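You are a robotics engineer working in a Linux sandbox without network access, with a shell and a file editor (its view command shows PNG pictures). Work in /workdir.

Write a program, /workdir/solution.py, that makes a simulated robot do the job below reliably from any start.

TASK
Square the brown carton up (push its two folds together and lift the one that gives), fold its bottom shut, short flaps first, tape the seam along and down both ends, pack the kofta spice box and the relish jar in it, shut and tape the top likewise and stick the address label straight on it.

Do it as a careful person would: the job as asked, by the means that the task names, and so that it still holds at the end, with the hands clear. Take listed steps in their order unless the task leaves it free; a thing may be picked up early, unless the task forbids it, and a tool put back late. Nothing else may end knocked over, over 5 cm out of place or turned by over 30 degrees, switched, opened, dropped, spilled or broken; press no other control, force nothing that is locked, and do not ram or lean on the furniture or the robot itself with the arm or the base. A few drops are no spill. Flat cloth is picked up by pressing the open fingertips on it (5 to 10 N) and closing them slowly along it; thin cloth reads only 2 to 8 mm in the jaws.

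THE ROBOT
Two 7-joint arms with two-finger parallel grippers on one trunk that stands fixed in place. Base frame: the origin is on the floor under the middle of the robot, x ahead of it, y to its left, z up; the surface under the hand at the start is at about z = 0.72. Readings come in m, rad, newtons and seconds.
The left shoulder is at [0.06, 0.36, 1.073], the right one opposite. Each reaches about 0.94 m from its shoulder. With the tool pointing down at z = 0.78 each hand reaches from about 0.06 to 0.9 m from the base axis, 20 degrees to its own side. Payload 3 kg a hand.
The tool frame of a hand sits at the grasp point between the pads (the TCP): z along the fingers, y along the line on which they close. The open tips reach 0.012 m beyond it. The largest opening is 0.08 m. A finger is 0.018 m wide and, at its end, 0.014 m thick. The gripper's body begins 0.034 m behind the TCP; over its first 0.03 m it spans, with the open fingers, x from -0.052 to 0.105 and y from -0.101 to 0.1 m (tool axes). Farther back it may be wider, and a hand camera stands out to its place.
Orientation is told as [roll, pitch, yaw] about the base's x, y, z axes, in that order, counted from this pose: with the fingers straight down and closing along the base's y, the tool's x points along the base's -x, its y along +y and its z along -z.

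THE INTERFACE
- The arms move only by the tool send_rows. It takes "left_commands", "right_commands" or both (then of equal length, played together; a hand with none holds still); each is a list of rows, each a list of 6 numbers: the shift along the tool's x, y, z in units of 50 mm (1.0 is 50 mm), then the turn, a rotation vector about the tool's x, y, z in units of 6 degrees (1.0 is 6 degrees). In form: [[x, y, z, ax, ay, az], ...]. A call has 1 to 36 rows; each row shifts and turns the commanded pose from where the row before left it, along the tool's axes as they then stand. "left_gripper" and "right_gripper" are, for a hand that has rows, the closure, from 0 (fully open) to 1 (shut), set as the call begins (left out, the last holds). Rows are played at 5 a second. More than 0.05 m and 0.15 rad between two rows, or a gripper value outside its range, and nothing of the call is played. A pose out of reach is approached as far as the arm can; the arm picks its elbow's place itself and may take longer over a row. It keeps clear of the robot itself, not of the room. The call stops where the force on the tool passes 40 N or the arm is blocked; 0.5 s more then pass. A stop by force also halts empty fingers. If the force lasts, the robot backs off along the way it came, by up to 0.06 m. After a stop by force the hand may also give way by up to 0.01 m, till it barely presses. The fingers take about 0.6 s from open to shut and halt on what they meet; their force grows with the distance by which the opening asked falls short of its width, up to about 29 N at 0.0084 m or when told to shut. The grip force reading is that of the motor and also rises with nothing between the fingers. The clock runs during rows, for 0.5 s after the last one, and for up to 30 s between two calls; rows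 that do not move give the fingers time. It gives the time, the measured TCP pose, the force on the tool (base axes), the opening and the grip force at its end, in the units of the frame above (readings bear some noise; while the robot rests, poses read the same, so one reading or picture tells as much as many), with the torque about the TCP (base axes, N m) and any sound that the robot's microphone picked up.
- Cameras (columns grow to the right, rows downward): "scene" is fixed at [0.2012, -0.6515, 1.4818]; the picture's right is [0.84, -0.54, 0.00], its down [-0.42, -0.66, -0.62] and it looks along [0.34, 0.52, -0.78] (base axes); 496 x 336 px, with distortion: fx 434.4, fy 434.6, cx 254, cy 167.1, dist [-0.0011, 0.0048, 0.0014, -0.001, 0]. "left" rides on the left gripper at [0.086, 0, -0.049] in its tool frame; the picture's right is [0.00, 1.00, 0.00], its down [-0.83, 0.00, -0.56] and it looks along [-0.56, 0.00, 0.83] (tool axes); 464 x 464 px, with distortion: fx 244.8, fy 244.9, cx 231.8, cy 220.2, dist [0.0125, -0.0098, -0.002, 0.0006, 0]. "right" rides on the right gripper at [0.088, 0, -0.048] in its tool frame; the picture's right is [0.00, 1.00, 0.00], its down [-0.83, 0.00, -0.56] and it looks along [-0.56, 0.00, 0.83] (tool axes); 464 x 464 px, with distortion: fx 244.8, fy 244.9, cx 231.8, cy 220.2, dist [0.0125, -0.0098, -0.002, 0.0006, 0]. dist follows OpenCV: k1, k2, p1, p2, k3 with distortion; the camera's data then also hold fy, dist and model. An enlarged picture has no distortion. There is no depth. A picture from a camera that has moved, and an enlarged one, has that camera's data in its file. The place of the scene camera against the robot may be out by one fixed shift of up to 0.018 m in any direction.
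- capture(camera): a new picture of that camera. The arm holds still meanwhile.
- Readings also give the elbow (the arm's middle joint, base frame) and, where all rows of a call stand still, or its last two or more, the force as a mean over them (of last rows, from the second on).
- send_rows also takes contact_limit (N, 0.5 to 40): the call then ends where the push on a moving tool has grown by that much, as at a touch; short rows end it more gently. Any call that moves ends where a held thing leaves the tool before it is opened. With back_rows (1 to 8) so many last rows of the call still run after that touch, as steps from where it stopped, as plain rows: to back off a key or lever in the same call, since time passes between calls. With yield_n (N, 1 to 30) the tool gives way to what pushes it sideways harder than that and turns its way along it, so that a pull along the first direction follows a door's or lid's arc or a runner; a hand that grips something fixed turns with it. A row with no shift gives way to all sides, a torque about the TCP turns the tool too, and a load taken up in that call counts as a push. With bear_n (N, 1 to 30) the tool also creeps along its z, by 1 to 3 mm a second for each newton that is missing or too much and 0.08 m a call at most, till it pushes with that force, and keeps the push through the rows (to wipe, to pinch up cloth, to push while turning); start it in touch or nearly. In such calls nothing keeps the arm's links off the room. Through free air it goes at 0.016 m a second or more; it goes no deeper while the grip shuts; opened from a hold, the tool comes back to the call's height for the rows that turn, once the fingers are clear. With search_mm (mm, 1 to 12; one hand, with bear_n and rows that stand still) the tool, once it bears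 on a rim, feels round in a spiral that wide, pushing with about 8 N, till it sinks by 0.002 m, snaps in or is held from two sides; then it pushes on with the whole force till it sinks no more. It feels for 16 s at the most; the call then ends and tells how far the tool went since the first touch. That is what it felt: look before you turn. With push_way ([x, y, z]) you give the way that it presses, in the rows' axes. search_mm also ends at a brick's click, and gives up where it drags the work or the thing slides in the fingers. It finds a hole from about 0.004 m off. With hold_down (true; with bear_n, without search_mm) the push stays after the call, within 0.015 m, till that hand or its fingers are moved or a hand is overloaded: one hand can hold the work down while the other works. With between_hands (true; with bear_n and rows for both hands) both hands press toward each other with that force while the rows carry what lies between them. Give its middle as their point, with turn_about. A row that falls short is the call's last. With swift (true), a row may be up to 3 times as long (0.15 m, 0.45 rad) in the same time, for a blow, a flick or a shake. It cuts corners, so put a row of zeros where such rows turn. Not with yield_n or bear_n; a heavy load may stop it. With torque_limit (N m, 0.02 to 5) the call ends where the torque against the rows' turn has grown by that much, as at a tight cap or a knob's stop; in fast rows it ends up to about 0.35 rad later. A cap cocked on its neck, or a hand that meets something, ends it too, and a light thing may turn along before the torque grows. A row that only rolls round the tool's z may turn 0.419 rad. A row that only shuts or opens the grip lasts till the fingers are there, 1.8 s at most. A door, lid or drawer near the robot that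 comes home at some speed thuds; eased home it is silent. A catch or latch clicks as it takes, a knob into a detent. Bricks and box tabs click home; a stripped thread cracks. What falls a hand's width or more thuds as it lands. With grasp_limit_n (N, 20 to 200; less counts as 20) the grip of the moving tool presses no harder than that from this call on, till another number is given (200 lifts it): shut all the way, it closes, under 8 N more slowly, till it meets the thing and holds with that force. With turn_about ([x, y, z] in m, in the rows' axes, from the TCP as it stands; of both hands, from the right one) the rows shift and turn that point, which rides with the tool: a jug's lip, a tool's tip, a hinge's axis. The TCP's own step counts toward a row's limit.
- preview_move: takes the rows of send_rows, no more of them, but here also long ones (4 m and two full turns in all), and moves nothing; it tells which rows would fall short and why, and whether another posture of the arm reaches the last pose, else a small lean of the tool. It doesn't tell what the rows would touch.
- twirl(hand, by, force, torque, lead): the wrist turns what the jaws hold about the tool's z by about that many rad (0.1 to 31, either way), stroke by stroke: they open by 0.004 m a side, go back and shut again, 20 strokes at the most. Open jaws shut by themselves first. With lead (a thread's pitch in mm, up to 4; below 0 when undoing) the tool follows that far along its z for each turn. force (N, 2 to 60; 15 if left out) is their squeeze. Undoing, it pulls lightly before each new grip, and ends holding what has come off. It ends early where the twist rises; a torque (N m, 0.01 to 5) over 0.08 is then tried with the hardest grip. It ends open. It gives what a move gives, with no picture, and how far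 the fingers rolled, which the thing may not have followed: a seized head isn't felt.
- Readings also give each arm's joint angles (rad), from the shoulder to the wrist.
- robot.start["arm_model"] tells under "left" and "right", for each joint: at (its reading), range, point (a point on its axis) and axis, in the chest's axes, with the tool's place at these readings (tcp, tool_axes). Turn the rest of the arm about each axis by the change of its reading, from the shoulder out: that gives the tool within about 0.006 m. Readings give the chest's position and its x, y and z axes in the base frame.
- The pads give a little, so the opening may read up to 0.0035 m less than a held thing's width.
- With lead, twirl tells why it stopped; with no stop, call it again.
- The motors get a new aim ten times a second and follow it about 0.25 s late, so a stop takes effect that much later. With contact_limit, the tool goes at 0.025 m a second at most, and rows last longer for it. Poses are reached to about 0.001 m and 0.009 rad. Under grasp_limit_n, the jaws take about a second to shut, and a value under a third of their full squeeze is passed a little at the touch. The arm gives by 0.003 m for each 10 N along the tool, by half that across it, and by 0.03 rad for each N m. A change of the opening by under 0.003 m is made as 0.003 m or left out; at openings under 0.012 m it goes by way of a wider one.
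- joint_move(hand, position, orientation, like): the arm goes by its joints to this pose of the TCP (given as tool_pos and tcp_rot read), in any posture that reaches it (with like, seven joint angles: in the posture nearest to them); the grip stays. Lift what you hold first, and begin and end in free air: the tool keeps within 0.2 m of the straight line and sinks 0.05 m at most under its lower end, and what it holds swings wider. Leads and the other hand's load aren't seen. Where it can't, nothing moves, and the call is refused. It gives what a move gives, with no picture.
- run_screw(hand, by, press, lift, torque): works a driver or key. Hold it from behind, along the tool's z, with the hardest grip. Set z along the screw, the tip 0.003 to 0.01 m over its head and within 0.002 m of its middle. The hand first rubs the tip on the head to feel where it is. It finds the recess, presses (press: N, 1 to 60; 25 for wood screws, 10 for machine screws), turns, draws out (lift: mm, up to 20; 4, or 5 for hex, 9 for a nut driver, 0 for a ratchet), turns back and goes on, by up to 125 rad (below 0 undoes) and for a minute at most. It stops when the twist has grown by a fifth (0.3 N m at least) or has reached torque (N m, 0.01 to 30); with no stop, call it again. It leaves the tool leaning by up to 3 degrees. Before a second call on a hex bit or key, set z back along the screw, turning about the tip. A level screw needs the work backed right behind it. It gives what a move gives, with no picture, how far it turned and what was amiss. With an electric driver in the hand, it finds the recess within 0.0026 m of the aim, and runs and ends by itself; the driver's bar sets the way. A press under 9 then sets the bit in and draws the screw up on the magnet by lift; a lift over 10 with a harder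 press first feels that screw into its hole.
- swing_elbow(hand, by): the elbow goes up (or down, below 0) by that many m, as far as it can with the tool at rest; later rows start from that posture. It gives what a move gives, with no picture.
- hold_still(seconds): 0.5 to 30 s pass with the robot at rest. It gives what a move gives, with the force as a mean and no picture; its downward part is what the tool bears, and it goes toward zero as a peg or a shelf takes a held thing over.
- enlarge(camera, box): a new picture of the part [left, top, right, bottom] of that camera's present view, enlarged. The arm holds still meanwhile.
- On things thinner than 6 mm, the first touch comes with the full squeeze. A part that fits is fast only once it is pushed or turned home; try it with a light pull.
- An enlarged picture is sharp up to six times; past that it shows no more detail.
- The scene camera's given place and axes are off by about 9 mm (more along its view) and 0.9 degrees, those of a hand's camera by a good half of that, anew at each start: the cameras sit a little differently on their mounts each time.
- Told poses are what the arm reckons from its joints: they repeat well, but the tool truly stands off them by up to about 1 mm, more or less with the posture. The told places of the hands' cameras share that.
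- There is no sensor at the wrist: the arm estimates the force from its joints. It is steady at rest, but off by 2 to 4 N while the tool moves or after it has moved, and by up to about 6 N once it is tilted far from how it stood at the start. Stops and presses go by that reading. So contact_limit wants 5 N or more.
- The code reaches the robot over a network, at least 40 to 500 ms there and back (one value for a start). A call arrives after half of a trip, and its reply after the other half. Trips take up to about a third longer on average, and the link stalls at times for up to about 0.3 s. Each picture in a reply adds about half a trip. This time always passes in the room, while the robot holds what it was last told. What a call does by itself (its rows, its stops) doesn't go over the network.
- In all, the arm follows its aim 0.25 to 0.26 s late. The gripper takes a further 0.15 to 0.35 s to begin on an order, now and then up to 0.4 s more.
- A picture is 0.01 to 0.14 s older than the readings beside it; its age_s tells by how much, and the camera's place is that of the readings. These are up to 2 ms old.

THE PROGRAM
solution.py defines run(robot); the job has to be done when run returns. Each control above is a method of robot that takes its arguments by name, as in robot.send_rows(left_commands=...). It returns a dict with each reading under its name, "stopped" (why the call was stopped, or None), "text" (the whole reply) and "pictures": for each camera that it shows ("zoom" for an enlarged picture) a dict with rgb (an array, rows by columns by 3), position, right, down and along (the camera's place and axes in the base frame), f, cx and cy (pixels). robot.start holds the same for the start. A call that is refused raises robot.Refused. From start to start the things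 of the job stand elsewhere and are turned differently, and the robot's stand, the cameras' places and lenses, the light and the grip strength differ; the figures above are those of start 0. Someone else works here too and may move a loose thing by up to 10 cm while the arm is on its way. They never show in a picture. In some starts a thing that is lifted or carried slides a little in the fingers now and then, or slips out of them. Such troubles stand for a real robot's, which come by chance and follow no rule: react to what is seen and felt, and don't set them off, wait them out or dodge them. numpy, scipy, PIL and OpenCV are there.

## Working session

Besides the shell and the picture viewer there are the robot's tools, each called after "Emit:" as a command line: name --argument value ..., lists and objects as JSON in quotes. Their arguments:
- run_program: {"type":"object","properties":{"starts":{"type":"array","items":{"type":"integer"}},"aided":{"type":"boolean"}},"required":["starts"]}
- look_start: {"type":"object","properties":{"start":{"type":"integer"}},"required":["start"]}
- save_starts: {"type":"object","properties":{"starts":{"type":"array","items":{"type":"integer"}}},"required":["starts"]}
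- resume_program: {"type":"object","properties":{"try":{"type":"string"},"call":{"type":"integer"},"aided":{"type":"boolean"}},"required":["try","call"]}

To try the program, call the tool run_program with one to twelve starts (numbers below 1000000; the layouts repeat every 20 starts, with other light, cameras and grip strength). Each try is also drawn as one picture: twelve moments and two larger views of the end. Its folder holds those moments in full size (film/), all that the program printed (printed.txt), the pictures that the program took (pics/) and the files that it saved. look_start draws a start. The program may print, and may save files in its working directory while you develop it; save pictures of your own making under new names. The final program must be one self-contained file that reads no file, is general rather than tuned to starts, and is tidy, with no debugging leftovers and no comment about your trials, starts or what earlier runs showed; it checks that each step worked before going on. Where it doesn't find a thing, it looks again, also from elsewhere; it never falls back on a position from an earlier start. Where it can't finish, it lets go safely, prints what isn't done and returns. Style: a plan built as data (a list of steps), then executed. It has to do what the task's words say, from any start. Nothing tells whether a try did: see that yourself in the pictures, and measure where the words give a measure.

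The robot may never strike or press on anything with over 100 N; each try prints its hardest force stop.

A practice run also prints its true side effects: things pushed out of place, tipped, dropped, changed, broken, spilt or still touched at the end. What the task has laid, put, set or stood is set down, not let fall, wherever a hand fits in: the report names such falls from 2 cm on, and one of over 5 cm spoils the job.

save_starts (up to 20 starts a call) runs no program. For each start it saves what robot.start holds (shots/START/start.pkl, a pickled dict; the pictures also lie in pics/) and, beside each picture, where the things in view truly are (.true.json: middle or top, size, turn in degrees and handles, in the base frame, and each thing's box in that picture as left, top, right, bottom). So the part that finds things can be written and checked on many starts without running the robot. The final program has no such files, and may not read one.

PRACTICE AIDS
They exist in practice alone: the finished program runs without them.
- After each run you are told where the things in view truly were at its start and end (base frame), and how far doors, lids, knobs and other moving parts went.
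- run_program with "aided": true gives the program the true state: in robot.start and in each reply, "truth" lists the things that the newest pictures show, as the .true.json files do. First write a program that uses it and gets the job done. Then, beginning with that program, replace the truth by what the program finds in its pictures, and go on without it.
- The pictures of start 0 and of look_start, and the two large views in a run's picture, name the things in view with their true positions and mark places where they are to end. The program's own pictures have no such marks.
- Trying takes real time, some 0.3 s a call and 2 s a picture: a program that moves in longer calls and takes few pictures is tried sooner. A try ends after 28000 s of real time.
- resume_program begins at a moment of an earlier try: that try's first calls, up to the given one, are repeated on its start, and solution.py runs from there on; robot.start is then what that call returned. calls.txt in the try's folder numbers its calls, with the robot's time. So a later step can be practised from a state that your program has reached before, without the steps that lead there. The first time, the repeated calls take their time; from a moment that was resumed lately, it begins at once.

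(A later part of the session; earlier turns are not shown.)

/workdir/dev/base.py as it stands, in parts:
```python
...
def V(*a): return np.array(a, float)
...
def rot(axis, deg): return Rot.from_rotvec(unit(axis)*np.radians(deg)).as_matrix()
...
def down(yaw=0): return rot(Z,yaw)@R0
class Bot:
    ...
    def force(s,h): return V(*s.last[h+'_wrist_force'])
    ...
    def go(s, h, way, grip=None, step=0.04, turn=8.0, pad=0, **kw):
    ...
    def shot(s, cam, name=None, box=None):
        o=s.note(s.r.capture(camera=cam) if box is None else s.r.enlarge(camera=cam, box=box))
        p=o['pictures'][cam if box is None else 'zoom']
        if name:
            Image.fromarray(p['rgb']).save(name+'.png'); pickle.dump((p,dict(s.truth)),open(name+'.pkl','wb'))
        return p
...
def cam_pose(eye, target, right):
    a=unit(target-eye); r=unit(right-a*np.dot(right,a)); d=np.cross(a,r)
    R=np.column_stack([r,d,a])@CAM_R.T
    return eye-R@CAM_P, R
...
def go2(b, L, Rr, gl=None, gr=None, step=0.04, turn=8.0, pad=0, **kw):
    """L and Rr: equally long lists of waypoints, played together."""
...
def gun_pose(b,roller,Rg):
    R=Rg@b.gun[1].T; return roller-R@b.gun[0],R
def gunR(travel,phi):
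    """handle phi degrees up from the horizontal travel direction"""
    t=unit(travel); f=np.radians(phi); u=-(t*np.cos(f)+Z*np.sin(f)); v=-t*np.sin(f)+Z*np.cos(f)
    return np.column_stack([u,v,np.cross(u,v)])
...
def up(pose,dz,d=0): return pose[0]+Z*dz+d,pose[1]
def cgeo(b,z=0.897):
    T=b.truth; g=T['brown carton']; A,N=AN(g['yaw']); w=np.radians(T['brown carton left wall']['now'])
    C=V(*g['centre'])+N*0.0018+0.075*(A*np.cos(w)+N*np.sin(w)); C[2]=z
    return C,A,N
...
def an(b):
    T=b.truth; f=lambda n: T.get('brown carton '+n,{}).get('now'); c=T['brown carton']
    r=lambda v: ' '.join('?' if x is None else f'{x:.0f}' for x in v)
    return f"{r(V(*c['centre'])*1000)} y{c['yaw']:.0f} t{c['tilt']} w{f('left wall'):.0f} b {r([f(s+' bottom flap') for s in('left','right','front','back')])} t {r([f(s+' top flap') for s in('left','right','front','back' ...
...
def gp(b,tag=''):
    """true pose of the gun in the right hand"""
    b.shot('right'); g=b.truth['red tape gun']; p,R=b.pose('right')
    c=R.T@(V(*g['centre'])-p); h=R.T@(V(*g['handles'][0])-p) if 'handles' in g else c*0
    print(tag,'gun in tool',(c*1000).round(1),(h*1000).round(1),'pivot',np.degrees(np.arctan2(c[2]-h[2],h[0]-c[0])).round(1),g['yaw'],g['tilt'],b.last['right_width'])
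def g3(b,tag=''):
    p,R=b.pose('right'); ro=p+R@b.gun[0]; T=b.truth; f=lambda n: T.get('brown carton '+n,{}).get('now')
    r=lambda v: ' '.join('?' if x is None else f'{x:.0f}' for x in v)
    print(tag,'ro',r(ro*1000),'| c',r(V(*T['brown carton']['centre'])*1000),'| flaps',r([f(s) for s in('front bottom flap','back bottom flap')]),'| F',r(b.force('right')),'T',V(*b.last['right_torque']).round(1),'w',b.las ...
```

View /workdir/m0.png

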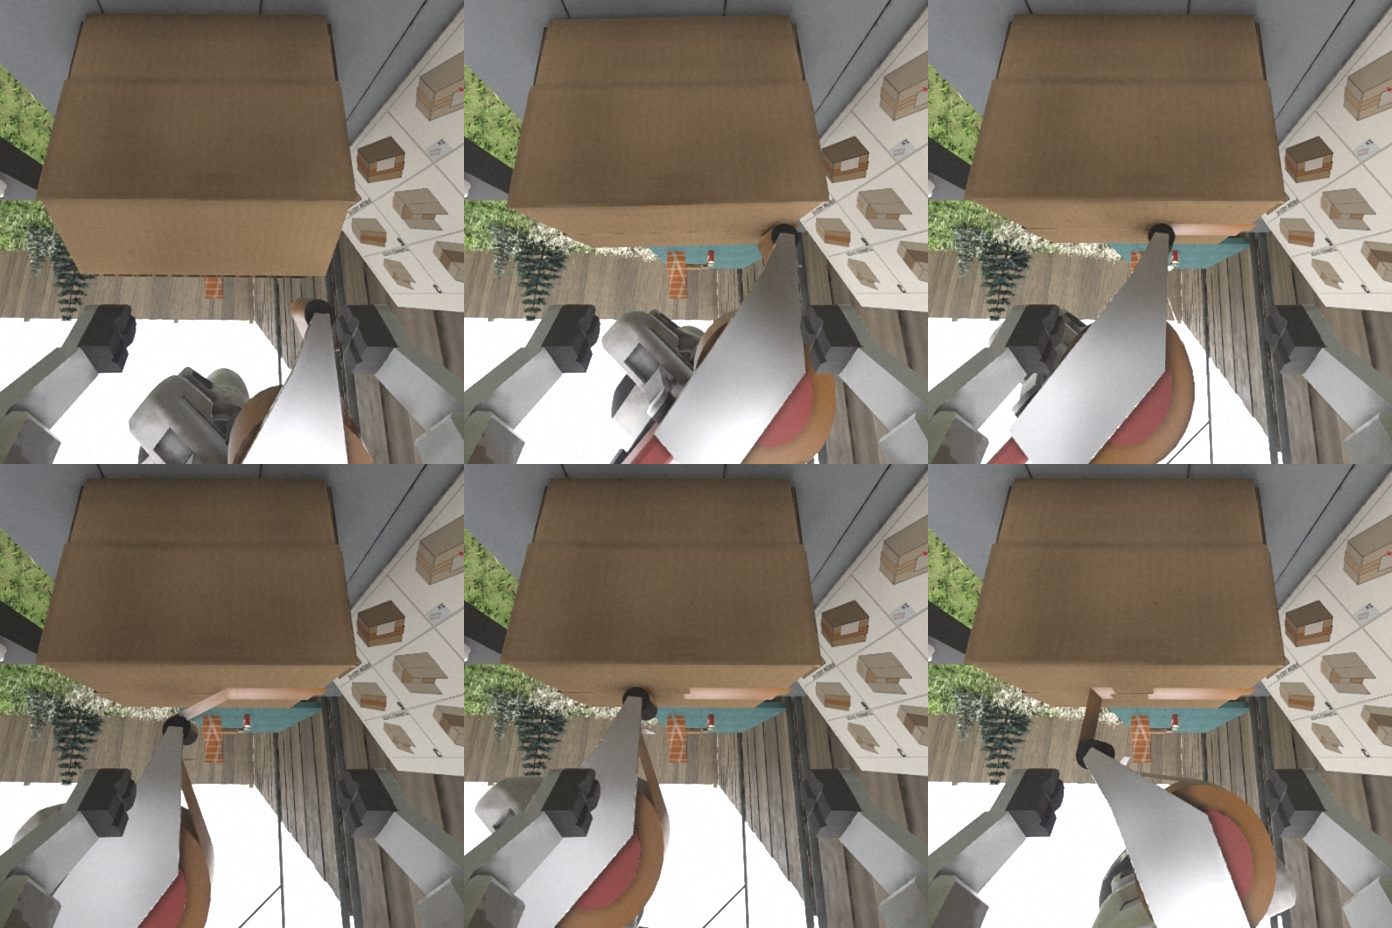

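```bash
cd /workdir; python3 - <<'E'
from PIL import Image
r='runs/048_start21/'
ims=[Image.open(r+f'd{i}.png').crop((130,180,380,300)).rotate(180).resize((750,360),Image.BICUBIC) for i in (1,2,3,4,5,6)]
M=Image.new('RGB',(1500,1080))
for i,m in enumerate(ims): M.paste(m,(i%2*750,i//2*360))
M.save('m0.png')
E
```

```text
(no output)
```

View /workdir/m0.png

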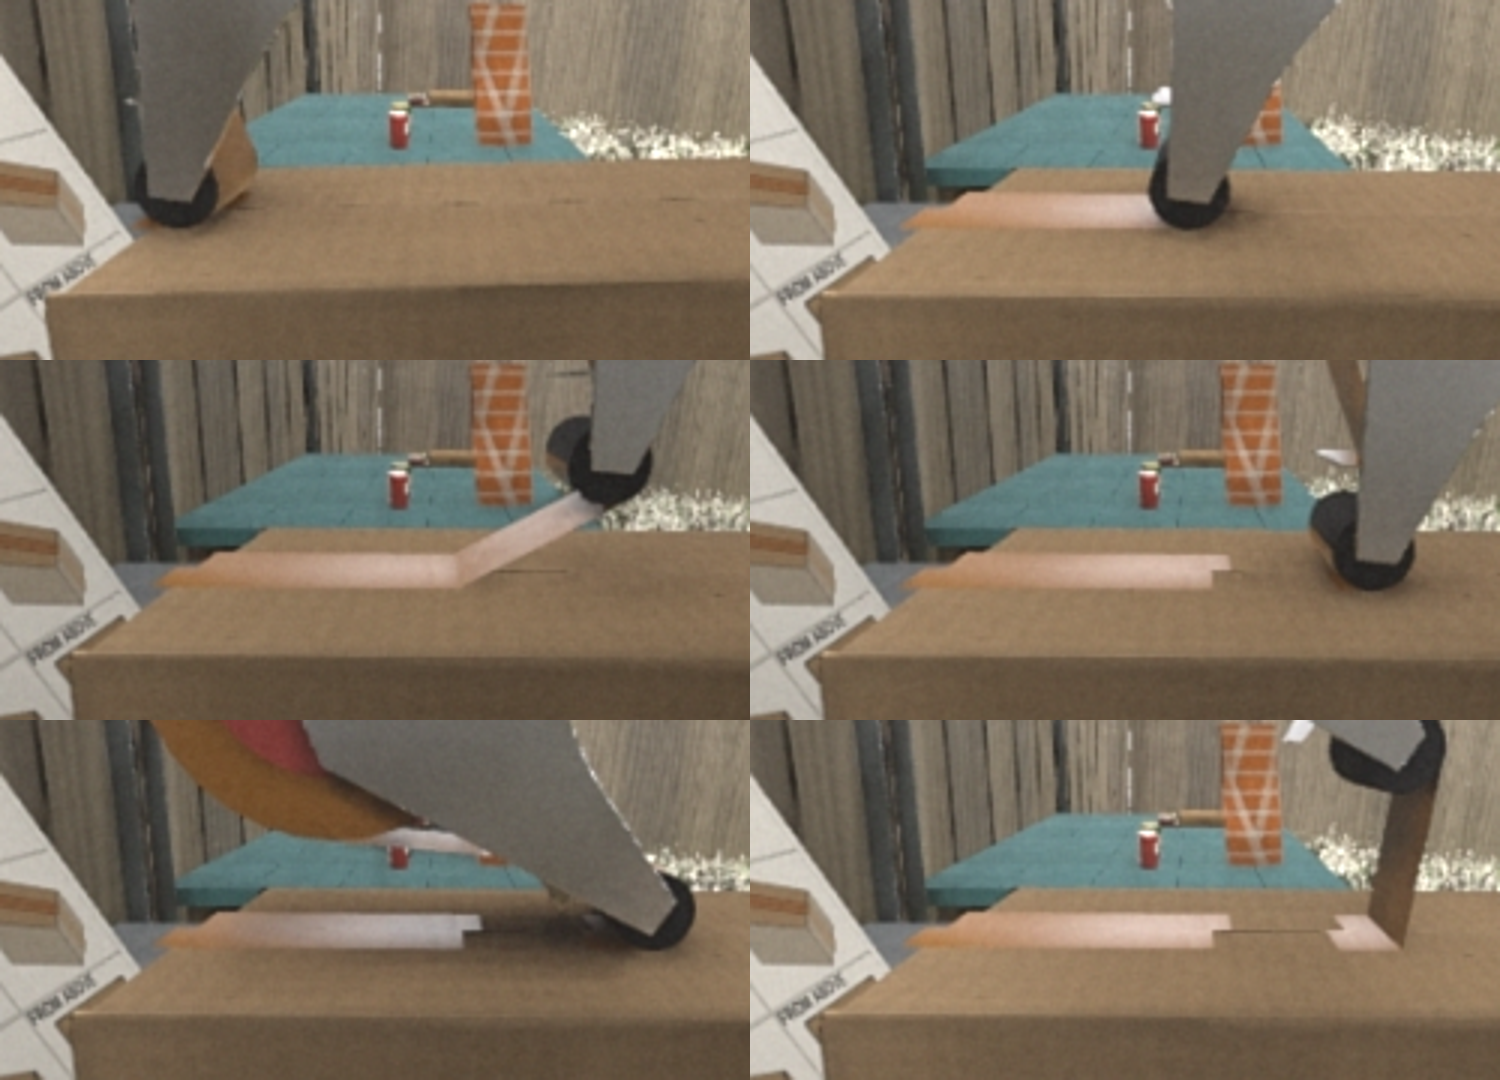

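```bash
cd /workdir
cd dev; cat > e30.py <<'E'
def run(robot):
    b=Bot(robot); b.shot('scene'); b.shot("left"); b.shot('right')
    b.gun=(V(-0.1715,-0.033,-0.002),np.diag([-1.,1,-1]))
    C,A,N=cgeo(b); print(C,an(b))
    G=lambda a,z,phi: gun_pose(b,C+A*a+Z*z,gunR(-A,phi))
    b.go('right',G(-0.03,0.06,70),turn=5)
    for z in (0.07,0.08,0.09,0.1,0.12,0.14,0.17):
        b.go('right',G(-0.03,z,70),step=0.01,turn=3,pad=1); g3(b,z)
        if 'snap' in b.last['text']: break
    b.shot('left','d0')
    b.go('right',[G(0.02,0.04,50),G(0.02,0.018,50)],step=0.02); b.go('right',G(0.02,0.009,50),step=0.004,pad=1); g3(b)
    b.go('right',G(-0.09,0.009,45),step=0.008,pad=1); g3(b); b.shot('left','d1')
    P=C+A*0.04
    b.go('left',[(P+Z*0.12+N*0.2,down(-120)),(P+Z*0.08,down(-180)),(P+Z*0.02,down(-180))],grip=0)
    b.go('left',(P+Z*0.008,down(-180)),step=0.004,pad=2); print(an(b))
    b.go('right',G(-0.108,0.009,35),step=0.005,turn=3,pad=1); g3(b)
    r=0.0123-0.004
    for t in (30,60,90):
        t=np.radians(t); b.go('right',G(-0.1115-r*np.sin(t),0.0005+r*np.cos(t),30),step=0.003,turn=3,pad=1); g3(b,round(np.degrees(t)))
    for z in (-0.01,-0.025,-0.04,-0.06,-0.08):
        b.go('right',G(-0.1135-0.0095,z,30),step=0.005,pad=1); g3(b,z)
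    for phi in (40,50,60,70):
        b.go('right',G(-0.1135-0.0095,-0.08,phi),turn=3,pad=1); g3(b,phi)
        if 'snap' in b.last['text']: break
    b.go('right',[G(-0.15,-0.07,phi),G(-0.15,0.05,phi)],step=0.02,pad=1); g3(b,'off')
    b.go('right',up(G(-0.05,0.1,phi),0,-N*0.25))
    b.go('left',[(P+Z*0.1,down(-180)),(P+Z*0.1-A*0.15+N*0.1,down(-60))])
    b.go('left',cam_pose(C+V(-0.25,0.05,0.1),C+V(-0.1,0,-0.03),Y)); b.shot('left','d2')
E
cat base.py e30.py > ../solution.py
```

```text
(no output)
```

Emit:
resume_program --try "048_start21" --call 169 --aided true

```text
start 21: the program ran to its end; ended at 326 s after 30 calls; force stops 1, the hardest at 47 N; side effects: kit tape gun is still touched; picture: runs/049_start21/film.png
truly, at the start (base frame, m): brown carton middle [0.55, -0.175, 0.722], turned -90.0 degrees; kofta spice box middle [0.508, 0.16, 0.74], turned 68.0 degrees; brown carton inside top [0.505, -0.175, 0.798], turned -90.0 degrees; relish jar middle [0.414, 0.169, 0.752], turned 52.0 degrees; address label middle [0.645, 0.08, 0.795], turned -90.0 degrees; brown carton back bottom flap middle [0.461, -0.325, 0.731], turned to 0.0 degrees (shut 90.0, open 0.0); brown carton back wall middle [0.55, -0.325, 0.731], turned to 178.0 degrees (shut 90.0, open 0.0); label feeder middle [0.671, 0.08, 0.757], turned -90.0 degrees; brown carton front bottom flap middle [0.461, -0.175, 0.722], turned to 0.0 degrees (shut 90.0, open 0.0); brown carton left bottom flap middle [0.465, -0.14, 0.728], turned to 0.0 degrees (shut 90.0, open 0.0); brown carton left wall middle [0.55, -0.14, 0.728], turned to 2.0 degrees (shut 90.0, open 0.0); brown carton back top flap middle [0.639, -0.325, 0.731], turned to 0.0 degrees (shut 90.0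, open 0.0); brown carton front top flap middle [0.639, -0.175, 0.722], turned to 0.0 degrees (shut 90.0, open 0.0); brown carton left top flap middle [0.635, -0.14, 0.728], turned to 0.0 degrees (shut 90.0, open 0.0); red tape gun middle [0.514, -0.606, 0.749], turned 10.0 degrees
truly, at the end (base frame, m): brown carton middle [0.575, -0.226, 0.846], turned 0.0 degrees; kofta spice box middle [0.508, 0.16, 0.74], turned 68.0 degrees; brown carton inside top [0.575, -0.149, 0.891], turned 0.0 degrees; relish jar middle [0.414, 0.169, 0.752], turned 52.0 degrees; brown carton front bottom flap middle [0.575, -0.187, 0.897], turned to 90.2 degrees (shut 90.0, open 0.0); brown carton back bottom flap middle [0.581, -0.11, 0.897], turned to 90.3 degrees (shut 90.0, open 0.0); red tape gun middle [0.451, -0.144, 1.03], turned 21.0 degrees; brown carton right wall middle [0.69, -0.149, 0.846], turned to 87.4 degrees (shut 90.0, open 0.0); brown carton back wall middle [0.582, -0.072, 0.846], turned to 92.6 degrees (shut 90.0, open 0.0); brown carton left bottom flap middle [0.504, -0.15, 0.893], turned to 90.0 degrees (shut 90.0, open 0.0); brown carton right top flap middle [0.69, -0.149, 0.761], turned to -0.0 degrees (shut 90.0, open 0.0); brown carton left wall middle [0.466, -0.148, 0.846], turned to 87.4 degrees (shut 90.0, open 0.0); brown carton front top flap middle [0.575, -0.226, 0.758], turned to -0.7 degrees (shut 90.0, open 0.0); brown carton back top flap middle [0.582, -0.075, 0.758], turned to 4.1 degrees (shut 90.0, open 0.0); brown carton left top flap middle [0.466, -0.148, 0.761], turned to 0.0 degrees (shut 90.0, open 0.0); leaflet middle [0.899, -0.25, 0.853], turned -90.0 degrees
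truly, parts that move: brown carton back bottom flap turns from 90 (shut) to 0 (open) degrees: 0 at the start, 0 to 90.3 on the way, 90.3 at the end; brown carton back wall turns from 90 (shut) to 0 (open) degrees: 178 at the start, 92.4 to 178 on the way, 92.6 at the end; brown carton front bottom flap turns from 90 (shut) to 0 (open) degrees: 0 at the start, 0 to 90.3 on the way, 90.2 at the end; brown carton left bottom flap turns from 90 (shut) to 0 (open) degrees: 0 at the start, 0 to 90 on the way, 90 at the end; brown carton left wall turns from 90 (shut) to 0 (open) degrees: 2 at the start, 2 to 87.6 on the way, 87.4 at the end; brown carton back top flap turns from 90 (shut) to 0 (open) degrees: 0 at the start, 0 to 4.8 on the way, 4.1 at the end; brown carton front top flap turns from 90 (shut) to 0 (open) degrees: 0 at the start, -2.4 to 0.3 on the way, -0.7 at the end; brown carton left top flap turns from 90 (shut) to 0 (open) degrees: 0 at the start, 0 to 0 on the way, 0 at the end
[ 0.5784 -0.1523  0.897 ] 575 -229 846 y0 t90 w87 b 90 90 90 90 t 0 -0 0 2 FL -3 2 -3 FR -3 2 -5
0.07 ro 548 -152 967 | c 575 -229 846 | flaps 90 90 | F -3 0 -6 T [ 0.5 -0.3 -0.5] w 0.0218 []
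0.08 ro 550 -151 976 | c 575 -229 846 | flaps 90 90 | F -3 3 -4 T [ 0.2 -0.2 -0.7] w 0.0218 []
0.09 ro 550 -151 987 | c 575 -229 846 | flaps 90 90 | F -2 2 -6 T [ 0.2 -0.1 -0.5] w 0.0218 []
0.1 ro 549 -152 997 | c 575 -229 846 | flaps 90 90 | F -2 2 -4 T [ 0.2 -0.2 -0.4] w 0.0218 []
0.12 ro 549 -152 1016 | c 575 -229 846 | flaps 90 90 | F -2 2 -5 T [ 0.2  0.1 -0.5] w 0.0218 ['heard: snap']
 ro 602 -151 911 | c 575 -229 846 | flaps 90 90 | F -4 0 8 T [-0.1 -0.6 -0.6] w 0.0221 ['heard: rip']
 ro 491 -153 908 | c 575 -229 846 | flaps 90 90 | F -0 2 -0 T [ 0.4 -0.5 -0.2] w 0.0224 ['heard: rip, rip, rip']
574 -226 846 y0 t90 w87 b 90 90 90 90 t 0 -0 -2 4 FL 1 -0 -1 FR -1 6 -4
 ro 471 -153 908 | c 575 -226 846 | flaps 90 90 | F -1 0 0 T [ 0.2 -0.7 -0.6] w 0.0221 ['heard: rip']
30 ro 465 -152 907 | c 575 -226 846 | flaps 90 90 | F 2 -0 2 T [ 0.  -0.6 -0. ] w 0.0224 []
60 ro 461 -152 904 | c 575 -226 846 | flaps 90 90 | F 0 2 3 T [ 0.1 -0.8  0. ] w 0.0227 []
90 ro 461 -151 901 | c 575 -226 846 | flaps 90 90 | F -0 1 3 T [ 0.1 -0.8 -0.2] w 0.023 []
-0.01 ro 458 -153 892 | c 575 -226 846 | flaps 90 90 | F -3 1 6 T [ 0.  -1.1 -0.4] w 0.0243 []
-0.025 ro 460 -152 879 | c 575 -226 846 | flaps 90 90 | F -3 2 6 T [ 0.1 -1.5 -0.4] w 0.0262 []
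-0.04 ro 460 -152 865 | c 575 -225 846 | flaps 90 90 | F -4 0 7 T [ 0.2 -1.8 -0.6] w 0.0285 ['heard: rip']
-0.06 ro 461 -152 847 | c 575 -225 846 | flaps 90 90 | F -2 1 9 T [ 0.2 -2.1 -0.3] w 0.032 []
-0.08 ro 463 -152 828 | c 575 -225 846 | flaps 90 90 | F -2 -2 10 T [ 0.2 -2.2 -0.4] w 0.0358 []
40 ro 464 -150 828 | c 575 -225 846 | flaps 90 90 | F -6 -0 7 T [ 0.6 -2.5 -0.6] w 0.0378 []
50 ro 467 -149 828 | c 575 -225 846 | flaps 90 90 | F -5 0 11 T [ 0.6 -2.7 -0.8] w 0.0403 []
60 ro 475 -146 832 | c 575 -225 846 | flaps 90 90 | F -5 -1 19 T [ 1.1 -3.7 -0.6] w 0.0422 []
  stopped right stopped in row 5 (right hand): the force on the tool passed its limit at 47 N (the readings are from after the
70 ro 491 -136 844 | c 575 -225 846 | flaps 90 90 | F -4 2 6 T [ 0.7 -1.6 -0.3] w 0.0394 ['heard: snap']
  NOTE right hand out of reach, approached as far as the arm can: row 5 (row 5: the arm would meet the other arm; short by 0.012 m and 0.0 rad)
```

```bash
cd /workdir/dev; cat > e31.py <<'E'
def run(robot):
    b=Bot(robot); b.shot('scene'); b.shot("left"); b.shot('right')
    b.gun=(V(-0.1715,-0.033,-0.002),np.diag([-1.,1,-1]))
    C,A,N=cgeo(b); print(C,an(b))
    G=lambda a,z,phi: gun_pose(b,C+A*a+Z*z,gunR(-A,phi))
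    b.go('right',G(0.01,0.009,50),step=0.008)
    b.go('right',G(-0.085,0.009,40),step=0.008,pad=1); g3(b); gp(b)
    P=C+A*0.05
    b.go('left',[(P+Z*0.12+N*0.2,down(-120)),(P+Z*0.08,down(-180)),(P+Z*0.025,down(-180))],grip=0,pad=1); print(an(b))
    b.go('left',(P+Z*0.007,down(-180)),step=0.004,pad=2); print(an(b))
    b.go('right',G(-0.112,0.010,30),step=0.005,turn=3,pad=1); g3(b)
    b.go('right',[G(-0.124,0.010,30),G(-0.132,0.002,30),G(-0.132,-0.010,30)],step=0.004,pad=1); g3(b,'round'); gp(b)
    for a in np.arange(-0.130,-0.118,0.0015):
        b.go('right',G(a,-0.010,30),pad=2); g3(b,round(a,4))
        if 'rip' in b.last['text'] or b.force('right')[0]<-9: break
    for z in (-0.02,-0.03,-0.045,-0.06,-0.08):
        a+=0.0004
        b.go('right',G(a,z,30),step=0.005,pad=1); g3(b,z)
        if b.last['right_width']>0.026: break
    for phi in (40,48,54,60):
        b.go('right',G(a-0.002,z,phi),turn=3,pad=1); g3(b,phi)
        if 'snap' in b.last['text'] or b.last['right_width']>0.026: break
    gp(b)
    b.go('right',[G(-0.145,z,phi),G(-0.145,0.04,phi)],step=0.02,pad=1); g3(b,'off')
    b.go('left',[(P+Z*0.1,down(-180)),(P+Z*0.15+N*0.25,down(-90))])
    b.go('right',up(G(-0.05,0.1,phi),0,-N*0.3)); g3(b)
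    b.go('left',[(C+V(-0.1,0.1,0.15),down(-20)),cam_pose(C+V(-0.25,0.03,0.1),C+V(-0.1,0,-0.03),Y)]); b.shot('left','d2')
E
cat base.py e31.py > ../solution.py
```

```text
(no output)
```

Emit:
resume_program --try "048_start21" --call 153 --aided true

```text
start 21: the program ran to its end; ended at 307 s after 33 calls; force stops 0; side effects: kit tape gun is still touched; picture: runs/050_start21/film.png
truly, at the start (base frame, m): brown carton middle [0.55, -0.175, 0.722], turned -90.0 degrees; kofta spice box middle [0.508, 0.16, 0.74], turned 68.0 degrees; brown carton inside top [0.505, -0.175, 0.798], turned -90.0 degrees; relish jar middle [0.414, 0.169, 0.752], turned 52.0 degrees; address label middle [0.645, 0.08, 0.795], turned -90.0 degrees; brown carton back bottom flap middle [0.461, -0.325, 0.731], turned to 0.0 degrees (shut 90.0, open 0.0); brown carton back wall middle [0.55, -0.325, 0.731], turned to 178.0 degrees (shut 90.0, open 0.0); label feeder middle [0.671, 0.08, 0.757], turned -90.0 degrees; brown carton front bottom flap middle [0.461, -0.175, 0.722], turned to 0.0 degrees (shut 90.0, open 0.0); brown carton left bottom flap middle [0.465, -0.14, 0.728], turned to 0.0 degrees (shut 90.0, open 0.0); brown carton left wall middle [0.55, -0.14, 0.728], turned to 2.0 degrees (shut 90.0, open 0.0); brown carton back top flap middle [0.639, -0.325, 0.731], turned to 0.0 degrees (shut 90.0, open 0.0); brown carton front top flap middle [0.639, -0.175, 0.722], turned to 0.0 degrees (shut 90.0, open 0.0); brown carton left top flap middle [0.635, -0.14, 0.728], turned to 0.0 degrees (shut 90.0, open 0.0); red tape gun middle [0.514, -0.606, 0.749], turned 10.0 degrees
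truly, at the end (base frame, m): brown carton middle [0.599, -0.231, 0.846], turned 4.0 degrees; kofta spice box middle [0.508, 0.16, 0.74], turned 68.0 degrees; brown carton inside top [0.594, -0.155, 0.891], turned 4.0 degrees; relish jar middle [0.414, 0.169, 0.752], turned 52.0 degrees; address label middle [0.645, 0.08, 0.795], turned -90.0 degrees; red tape gun middle [0.505, -0.454, 1.14], turned -1.0 degrees; brown carton left bottom flap middle [0.524, -0.161, 0.893], turned to 89.7 degrees (shut 90.0, open 0.0); brown carton left wall middle [0.486, -0.161, 0.846], turned to 87.4 degrees (shut 90.0, open 0.0); brown carton back bottom flap middle [0.598, -0.116, 0.897], turned to 89.9 degrees (shut 90.0, open 0.0); brown carton front bottom flap middle [0.597, -0.193, 0.897], turned to 89.9 degrees (shut 90.0, open 0.0); brown carton back wall middle [0.596, -0.078, 0.846], turned to 92.6 degrees (shut 90.0, open 0.0); brown carton left top flap middle [0.486, -0.161, 0.762], turned to 0.0 degrees (shut 90.0, open 0.0); brown carton back top flap middle [0.596, -0.078, 0.758], turned to 0.6 degrees (shut 90.0, open 0.0); brown carton front top flap middle [0.599, -0.231, 0.758], turned to 0.3 degrees (shut 90.0, open 0.0); label feeder middle [0.671, 0.08, 0.757], turned -90.0 degrees
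truly, parts that move: brown carton back bottom flap turns from 90 (shut) to 0 (open) degrees: 0 at the start, 0 to 90 on the way, 89.9 at the end; brown carton back wall turns from 90 (shut) to 0 (open) degrees: 178 at the start, 92.4 to 178 on the way, 92.6 at the end; brown carton front bottom flap turns from 90 (shut) to 0 (open) degrees: 0 at the start, 0 to 90 on the way, 89.9 at the end; brown carton left bottom flap turns from 90 (shut) to 0 (open) degrees: 0 at the start, 0 to 89.7 on the way, 89.7 at the end; brown carton left wall turns from 90 (shut) to 0 (open) degrees: 2 at the start, 2 to 87.6 on the way, 87.4 at the end; brown carton back top flap turns from 90 (shut) to 0 (open) degrees: 0 at the start, 0 to 1.9 on the way, 0.6 at the end; brown carton front top flap turns from 90 (shut) to 0 (open) degrees: 0 at the start, 0 to 1.1 on the way, 0.3 at the end; brown carton left top flap turns from 90 (shut) to 0 (open) degrees: 0 at the start, 0 to 0 on the way, 0 at the end
0 w87 b 90 90 90 90 t 0 -0 ? 2 FL -2 2 -4 FR 0 0 3
 ro 491 -152 906 | c 575 -229 846 | flaps 90 90 | F -2 2 -2 T [ 0.3 -0.4 -0.5] w 0.0227 ['heard: rip, rip, rip']
 gun in tool [-30.2  18.9  -3.8] [63.5 -2.7 -4. ] pivot 0.1 0.0 90 0.0227
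575 -229 846 y0 t90 w87 b 90 90 90 90 t 0 -0 0 2 FL -1 1 -1 FR -1 2 -1
575 -230 846 y0 t90 w87 b 90 90 90 90 t 0 -0 1 1 FL -4 3 10 FR -1 1 -1
 ro 463 -152 908 | c 575 -230 846 | flaps 90 90 | F -1 2 0 T [ 0.2 -0.6 -0.4] w 0.0221 ['heard: rip']
round ro 441 -152 888 | c 575 -230 846 | flaps 90 90 | F -4 2 -5 T [ 0.3 -0.2 -0.6] w 0.0221 []
 gun in tool [-30.4  17.2  -3.6] [62.4  0.4 -2.7] pivot -0.5 0.0 90 0.0221
-0.13 ro 444 -152 887 | c 575 -230 846 | flaps 90 90 | F -4 2 -5 T [ 0.2 -0.1 -0.6] w 0.0221 []
-0.1285 ro 445 -152 888 | c 575 -230 846 | flaps 90 90 | F -4 2 -6 T [ 0.2 -0.2 -0.6] w 0.0221 []
-0.127 ro 447 -152 887 | c 575 -230 846 | flaps 90 90 | F -5 1 -6 T [ 0.1 -0.2 -0.8] w 0.0221 []
-0.1255 ro 448 -152 888 | c 575 -230 846 | flaps 90 90 | F -4 1 -7 T [ 0.3 -0.3 -0.6] w 0.0221 []
-0.124 ro 450 -152 888 | c 575 -230 846 | flaps 90 90 | F -2 1 -4 T [ 0.2 -0.3 -0.5] w 0.0221 []
-0.1225 ro 451 -152 887 | c 575 -230 846 | flaps 90 90 | F -4 2 -5 T [ 0.4 -0.1 -0.5] w 0.0221 []
-0.121 ro 451 -152 887 | c 575 -230 846 | flaps 90 90 | F -6 -0 -4 T [ 0.5  0.1 -0.5] w 0.0221 ['heard: rip']
-0.02 ro 452 -152 877 | c 575 -230 846 | flaps 90 90 | F -7 1 -3 T [ 0.2  0.1 -0.6] w 0.0221 ['heard: rip']
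-0.03 ro 452 -152 867 | c 575 -230 846 | flaps 90 90 | F -7 2 -1 T [-0.   0.2 -0.7] w 0.0221 []
-0.045 ro 452 -152 852 | c 575 -230 846 | flaps 90 90 | F -7 0 -3 T [ 0.2  0.4 -0.6] w 0.0221 ['heard: rip']
-0.06 ro 452 -152 837 | c 575 -230 846 | flaps 90 90 | F -6 3 -3 T [-0.1  0.4 -0.5] w 0.0221 []
-0.08 ro 452 -152 817 | c 575 -230 846 | flaps 90 90 | F -5 0 -3 T [ 0.1  0.3 -0.4] w 0.0221 []
40 ro 452 -152 819 | c 575 -230 846 | flaps 90 90 | F -4 1 -6 T [ 0.4 -0.  -0.7] w 0.0221 []
48 ro 449 -151 818 | c 579 -230 846 | flaps 90 90 | F -13 2 -2 T [ 0.4  0.3 -0.8] w 0.0221 []
54 ro 449 -151 819 | c 588 -230 846 | flaps 90 90 | F -11 0 0 T [ 0.2  0.2 -0.4] w 0.0221 []
60 ro 448 -150 819 | c 600 -232 846 | flaps 90 90 | F -16 -1 4 T [ 0.3  0.2 -0.6] w 0.0221 []
 gun in tool [-30.4  16.7  -3.8] [63.2  1.6 -2. ] pivot -1.1 -1.0 89 0.0221
off ro 429 -152 937 | c 600 -232 846 | flaps 90 90 | F -6 0 -9 T [ 0.3  0.5 -0.6] w 0.0243 ['heard: snap']
 ro 527 -452 995 | c 599 -231 846 | flaps 90 90 | F -3 1 -4 T [ 0.1  0.  -0.5] w 0.0218 []
```

View /workdir/runs/050_start21/d2.png

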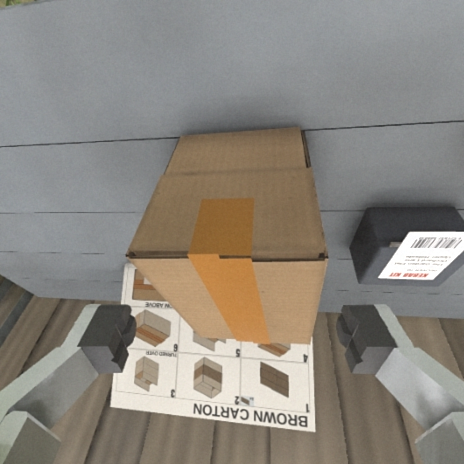

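```bash
cd /workdir
cd dev; cat > e32.py <<'E'
def run(robot):
    b=Bot(robot); b.shot('scene'); b.shot("left"); b.shot('right')
    b.gun=(V(-0.1715,-0.033,-0.002),np.diag([-1.,1,-1]))
    C,A,N=cgeo(b); print(C,an(b))
    G=lambda a,z,phi: gun_pose(b,C+A*a+Z*z,gunR(-A,phi))
    wall=0.1135+0.0123
    b.go('right',[G(0.145,-0.05,95),G(wall+0.008,-0.05,95)],step=0.02,pad=2); g3(b)
    for a in np.arange(0,-0.014,-0.0015):
        b.go('right',G(wall+a,-0.05,95),step=0.003,pad=2); g3(b,round(a,4))
        if 'rip' in b.last['text']: break
    a-=0.004
    for z in (-0.04,-0.03,-0.02,-0.008):
        b.go('right',G(wall+a,z,95),step=0.005,pad=1); g3(b,z)
    b.go('right',[G(wall+0.004,0.0,93),G(wall,0.02,90),G(0.104,0.02,85)],step=0.005,pad=1); g3(b,'round')
    for z in (0.016,0.014,0.012,0.01):
        b.go('right',G(0.104,z,85),pad=2); g3(b,z)
        if 'rip' in b.last['text']: break
    p,R=b.cmd['left']
    b.go('left',[(p+Z*0.07,R),(p+Z*0.08+Y*0.2,R)]); g3(b,'left away')
    b.go('right',[G(0.10,0.010,60),G(0.09,0.009,50)],step=0.005,turn=4,pad=1); g3(b)
    b.go('right',G(0.0,0.009,50),step=0.008,pad=1); g3(b)
    for phi in (90,110,120,130,136,142,148):
        b.go('right',G(0,0.012,phi),turn=4,pad=1); g3(b,phi)
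        if 'snap' in b.last['text'] or b.last['right_width']>0.026: break
    b.go('right',G(0,0.06,phi),pad=1); g3(b,'lift')
    b.go('right',up(G(0,0.1,80),0,-N*0.3)); g3(b)
    b.strict=False
    b.go('left',[cam_pose(C+V(0.17,0.12,0.07),C+V(0.11,0,-0.02),V(1,-0.5,0))]); b.shot('left','d2')
E
cat base.py e32.py > ../solution.py
```

```text
(no output)
```

Emit:
resume_program --try "047_start21" --call 136 --aided true

```text
start 21: the program ran to its end; ended at 286 s after 34 calls; force stops 0; side effects: kit tape gun is still touched; picture: runs/051_start21/film.png
truly, at the start (base frame, m): brown carton middle [0.55, -0.175, 0.722], turned -90.0 degrees; kofta spice box middle [0.508, 0.16, 0.74], turned 68.0 degrees; brown carton inside top [0.505, -0.175, 0.798], turned -90.0 degrees; relish jar middle [0.414, 0.169, 0.752], turned 52.0 degrees; address label middle [0.645, 0.08, 0.795], turned -90.0 degrees; brown carton back bottom flap middle [0.461, -0.325, 0.731], turned to 0.0 degrees (shut 90.0, open 0.0); brown carton back wall middle [0.55, -0.325, 0.731], turned to 178.0 degrees (shut 90.0, open 0.0); label feeder middle [0.671, 0.08, 0.757], turned -90.0 degrees; brown carton front bottom flap middle [0.461, -0.175, 0.722], turned to 0.0 degrees (shut 90.0, open 0.0); brown carton left bottom flap middle [0.465, -0.14, 0.728], turned to 0.0 degrees (shut 90.0, open 0.0); brown carton left wall middle [0.55, -0.14, 0.728], turned to 2.0 degrees (shut 90.0, open 0.0); brown carton back top flap middle [0.639, -0.325, 0.731], turned to 0.0 degrees (shut 90.0, open 0.0); brown carton front top flap middle [0.639, -0.175, 0.722], turned to 0.0 degrees (shut 90.0, open 0.0); brown carton left top flap middle [0.635, -0.14, 0.728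], turned to 0.0 degrees (shut 90.0, open 0.0); red tape gun middle [0.514, -0.606, 0.749], turned 10.0 degrees
truly, at the end (base frame, m): brown carton middle [0.537, -0.225, 0.846], turned 0.0 degrees; kofta spice box middle [0.508, 0.16, 0.74], turned 68.0 degrees; brown carton inside top [0.537, -0.148, 0.891], turned 0.0 degrees; relish jar middle [0.414, 0.169, 0.752], turned 52.0 degrees; address label middle [0.645, 0.08, 0.795], turned -90.0 degrees; red tape gun middle [0.597, -0.453, 1.149], turned 128.0 degrees; brown carton right bottom flap middle [0.614, -0.146, 0.893], turned to 90.0 degrees (shut 90.0, open 0.0); brown carton right wall middle [0.652, -0.148, 0.846], turned to 87.4 degrees (shut 90.0, open 0.0); brown carton back bottom flap middle [0.544, -0.109, 0.897], turned to 90.3 degrees (shut 90.0, open 0.0); brown carton front bottom flap middle [0.537, -0.187, 0.897], turned to 90.3 degrees (shut 90.0, open 0.0); brown carton right top flap middle [0.652, -0.148, 0.762], turned to -0.0 degrees (shut 90.0, open 0.0); brown carton back wall middle [0.543, -0.071, 0.846], turned to 92.6 degrees (shut 90.0, open 0.0); brown carton left bottom flap middle [0.467, -0.15, 0.893], turned to 90.0 degrees (shut 90.0, open 0.0); brown carton back top flap middle [0.543, -0.072, 0.758], turned to 1.7 degrees (shut 90.0, open 0.0); leaflet middle [0.899, -0.25, 0.853], turned -90.0 degrees; brown carton front top flap middle [0.537, -0.225, 0.758], turned to -1.0 degrees (shut 90.0, open 0.0)
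truly, parts that move: brown carton back bottom flap turns from 90 (shut) to 0 (open) degrees: 0 at the start, 0 to 90.4 on the way, 90.3 at the end; brown carton back wall turns from 90 (shut) to 0 (open) degrees: 178 at the start, 92.6 to 178 on the way, 92.6 at the end; brown carton front bottom flap turns from 90 (shut) to 0 (open) degrees: 0 at the start, 0 to 90.3 on the way, 90.3 at the end; brown carton left bottom flap turns from 90 (shut) to 0 (open) degrees: 0 at the start, 0 to 90.1 on the way, 90 at the end; brown carton left wall turns from 90 (shut) to 0 (open) degrees: 2 at the start, 2 to 87.4 on the way, 87.4 at the end; brown carton back top flap turns from 90 (shut) to 0 (open) degrees: 0 at the start, 0 to 1.7 on the way, 1.7 at the end; brown carton front top flap turns from 90 (shut) to 0 (open) degrees: 0 at the start, -1 to 0 on the way, -1 at the end; brown carton left top flap turns from 90 (shut) to 0 (open) degrees: 0 at the start, 0 to 0 on the way, 0 at the end
1 -4 T [ 0.4 -0.9 -0.3] w 0.0221 []
-0.0045 ro 703 -152 846 | c 575 -230 846 | flaps 90 90 | F 3 1 -3 T [ 0.4 -1.  -0.2] w 0.0221 []
-0.006 ro 702 -152 846 | c 575 -230 846 | flaps 90 90 | F 5 -1 -3 T [ 0.3 -0.9 -0. ] w 0.0221 []
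-0.0075 ro 700 -152 846 | c 575 -230 846 | flaps 90 90 | F 4 1 -4 T [ 0.3 -1.1 -0.1] w 0.0224 []
-0.009 ro 698 -152 846 | c 575 -230 846 | flaps 90 90 | F 4 0 -4 T [ 0.2 -1.  -0.2] w 0.0224 []
-0.0105 ro 697 -152 847 | c 575 -230 846 | flaps 90 90 | F 4 0 -4 T [ 0.3 -1.  -0.2] w 0.0227 []
-0.012 ro 695 -152 847 | c 575 -230 846 | flaps 90 90 | F 4 1 -5 T [ 0.3 -0.9 -0.3] w 0.0227 []
-0.0135 ro 694 -152 847 | c 575 -230 846 | flaps 90 90 | F 4 1 -4 T [ 0.2 -1.  -0.3] w 0.023 []
-0.04 ro 690 -152 857 | c 575 -230 846 | flaps 90 90 | F 4 -0 -5 T [ 0.4 -0.9 -0.6] w 0.0234 ['heard: rip']
-0.03 ro 689 -152 866 | c 575 -230 846 | flaps 90 90 | F 2 0 -7 T [ 0.4 -0.9 -0.7] w 0.0234 ['heard: rip']
-0.02 ro 690 -152 877 | c 575 -230 846 | flaps 90 90 | F 2 1 -6 T [ 0.4 -0.8 -0.7] w 0.0234 []
-0.008 ro 689 -152 888 | c 575 -230 846 | flaps 90 90 | F 2 1 -6 T [ 0.4 -0.8 -0.6] w 0.0234 []
round ro 681 -152 918 | c 575 -230 846 | flaps 90 90 | F 0 0 -4 T [ 0.3 -0.3 -0.1] w 0.0221 []
0.016 ro 682 -152 914 | c 575 -230 846 | flaps 90 90 | F -3 2 1 T [ 0.2 -0.1 -0.5] w 0.0221 ['heard: rip']
left away ro 682 -153 914 | c 575 -229 846 | flaps 90 90 | F -2 -0 -0 T [ 0.2 -0.3 -0.5] w 0.0221 []
 ro 671 -152 910 | c 575 -230 846 | flaps 90 90 | F 1 1 5 T [ 0.3 -0.9 -0.2] w 0.0224 []
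 ro 581 -152 910 | c 575 -230 846 | flaps 90 90 | F -0 2 3 T [ 0.2 -0.7 -0.4] w 0.0224 ['heard: rip, rip']
90 ro 577 -152 910 | c 575 -230 846 | flaps 90 90 | F -4 2 -0 T [ 0.  -0.  -0.4] w 0.0221 ['heard: rip, rip']
110 ro 577 -153 911 | c 575 -230 846 | flaps 90 90 | F -1 1 -2 T [ 0.1 -0.  -0.3] w 0.0221 []
120 ro 577 -152 912 | c 575 -230 846 | flaps 90 90 | F -1 -1 0 T [ 0.1  0.  -0.2] w 0.0221 ['heard: rip']
130 ro 577 -152 912 | c 575 -230 846 | flaps 90 90 | F -4 -0 3 T [-0.  -0.1 -0.5] w 0.0221 []
136 ro 580 -150 921 | c 575 -228 846 | flaps 90 90 | F 2 0 23 T [ 0.2  0.2 -0.5] w 0.0221 []
142 ro 579 -151 915 | c 554 -225 846 | flaps 90 90 | F 4 1 10 T [ 0.1  0.1 -0.2] w 0.0243 []
148 ro 578 -151 913 | c 537 -225 846 | flaps 90 90 | F -3 1 1 T [ 0.2  0.3 -0.5] w 0.0246 []
lift ro 579 -152 957 | c 537 -225 846 | flaps 90 90 | F -2 -1 -6 T [ 0.5 -0.6 -0.4] w 0.0237 ['heard: snap']
 ro 576 -452 997 | c 537 -225 846 | flaps 90 90 | F -1 3 -4 T [ 0.2 -0.2 -0.4] w 0.0237 []
```

View /workdir/runs/051_start21/d2.png

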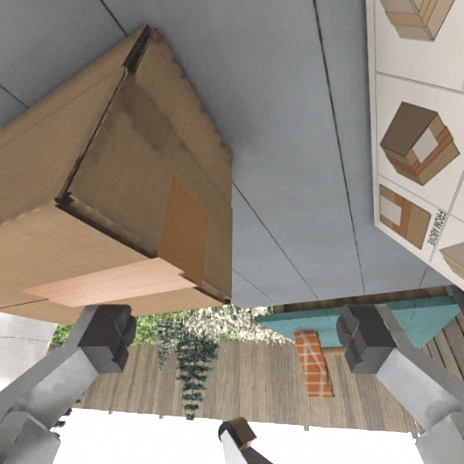

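```bash
cd /workdir
cd dev; cat > e33.py <<'E'
def run(robot):
    b=Bot(robot); b.strict=False
    def view(eye,tgt,yaw): return cam_pose(V(*eye),V(*tgt),rot(Z,yaw)@Y)
    go2(b,view((0.42,0.13,1.2),(0.55,0.1,0.72),0),view((0.42,-0.42,1.2),(0.55,-0.42,0.72),0),pad=1)
    b.shot('left','L0'); b.shot('right','R0'); b.shot('scene','S0')
    b.go('right',view((0.52,-0.36,1.08),(0.55,-0.25,0.72),90),pad=1); b.shot('right','R1')
    b.go('right',view((0.42,-0.22,1.05),(0.55,-0.22,0.72),0),pad=1); b.shot('right','R2')
    b.go('right',view((0.66,-0.3,1.08),(0.55,-0.25,0.72),160),pad=1); b.shot('right','R3')
    b.go('right',view((0.45,-0.55,1.08),(0.58,-0.55,0.72),0),pad=1); b.shot('right','R4')
    b.go('left',view((0.52,0.06,1.08),(0.55,-0.05,0.72),-90),pad=1); b.shot('left','L1')
    b.go('left',view((0.42,-0.1,1.05),(0.55,-0.1,0.72),0),pad=1); b.shot('left','L2')
    b.go('left',view((0.64,0.05,1.08),(0.55,0.0,0.72),-160),pad=1); b.shot('left','L3')
E
cat base.py e33.py > ../solution.py
```

```text
(no output)
```

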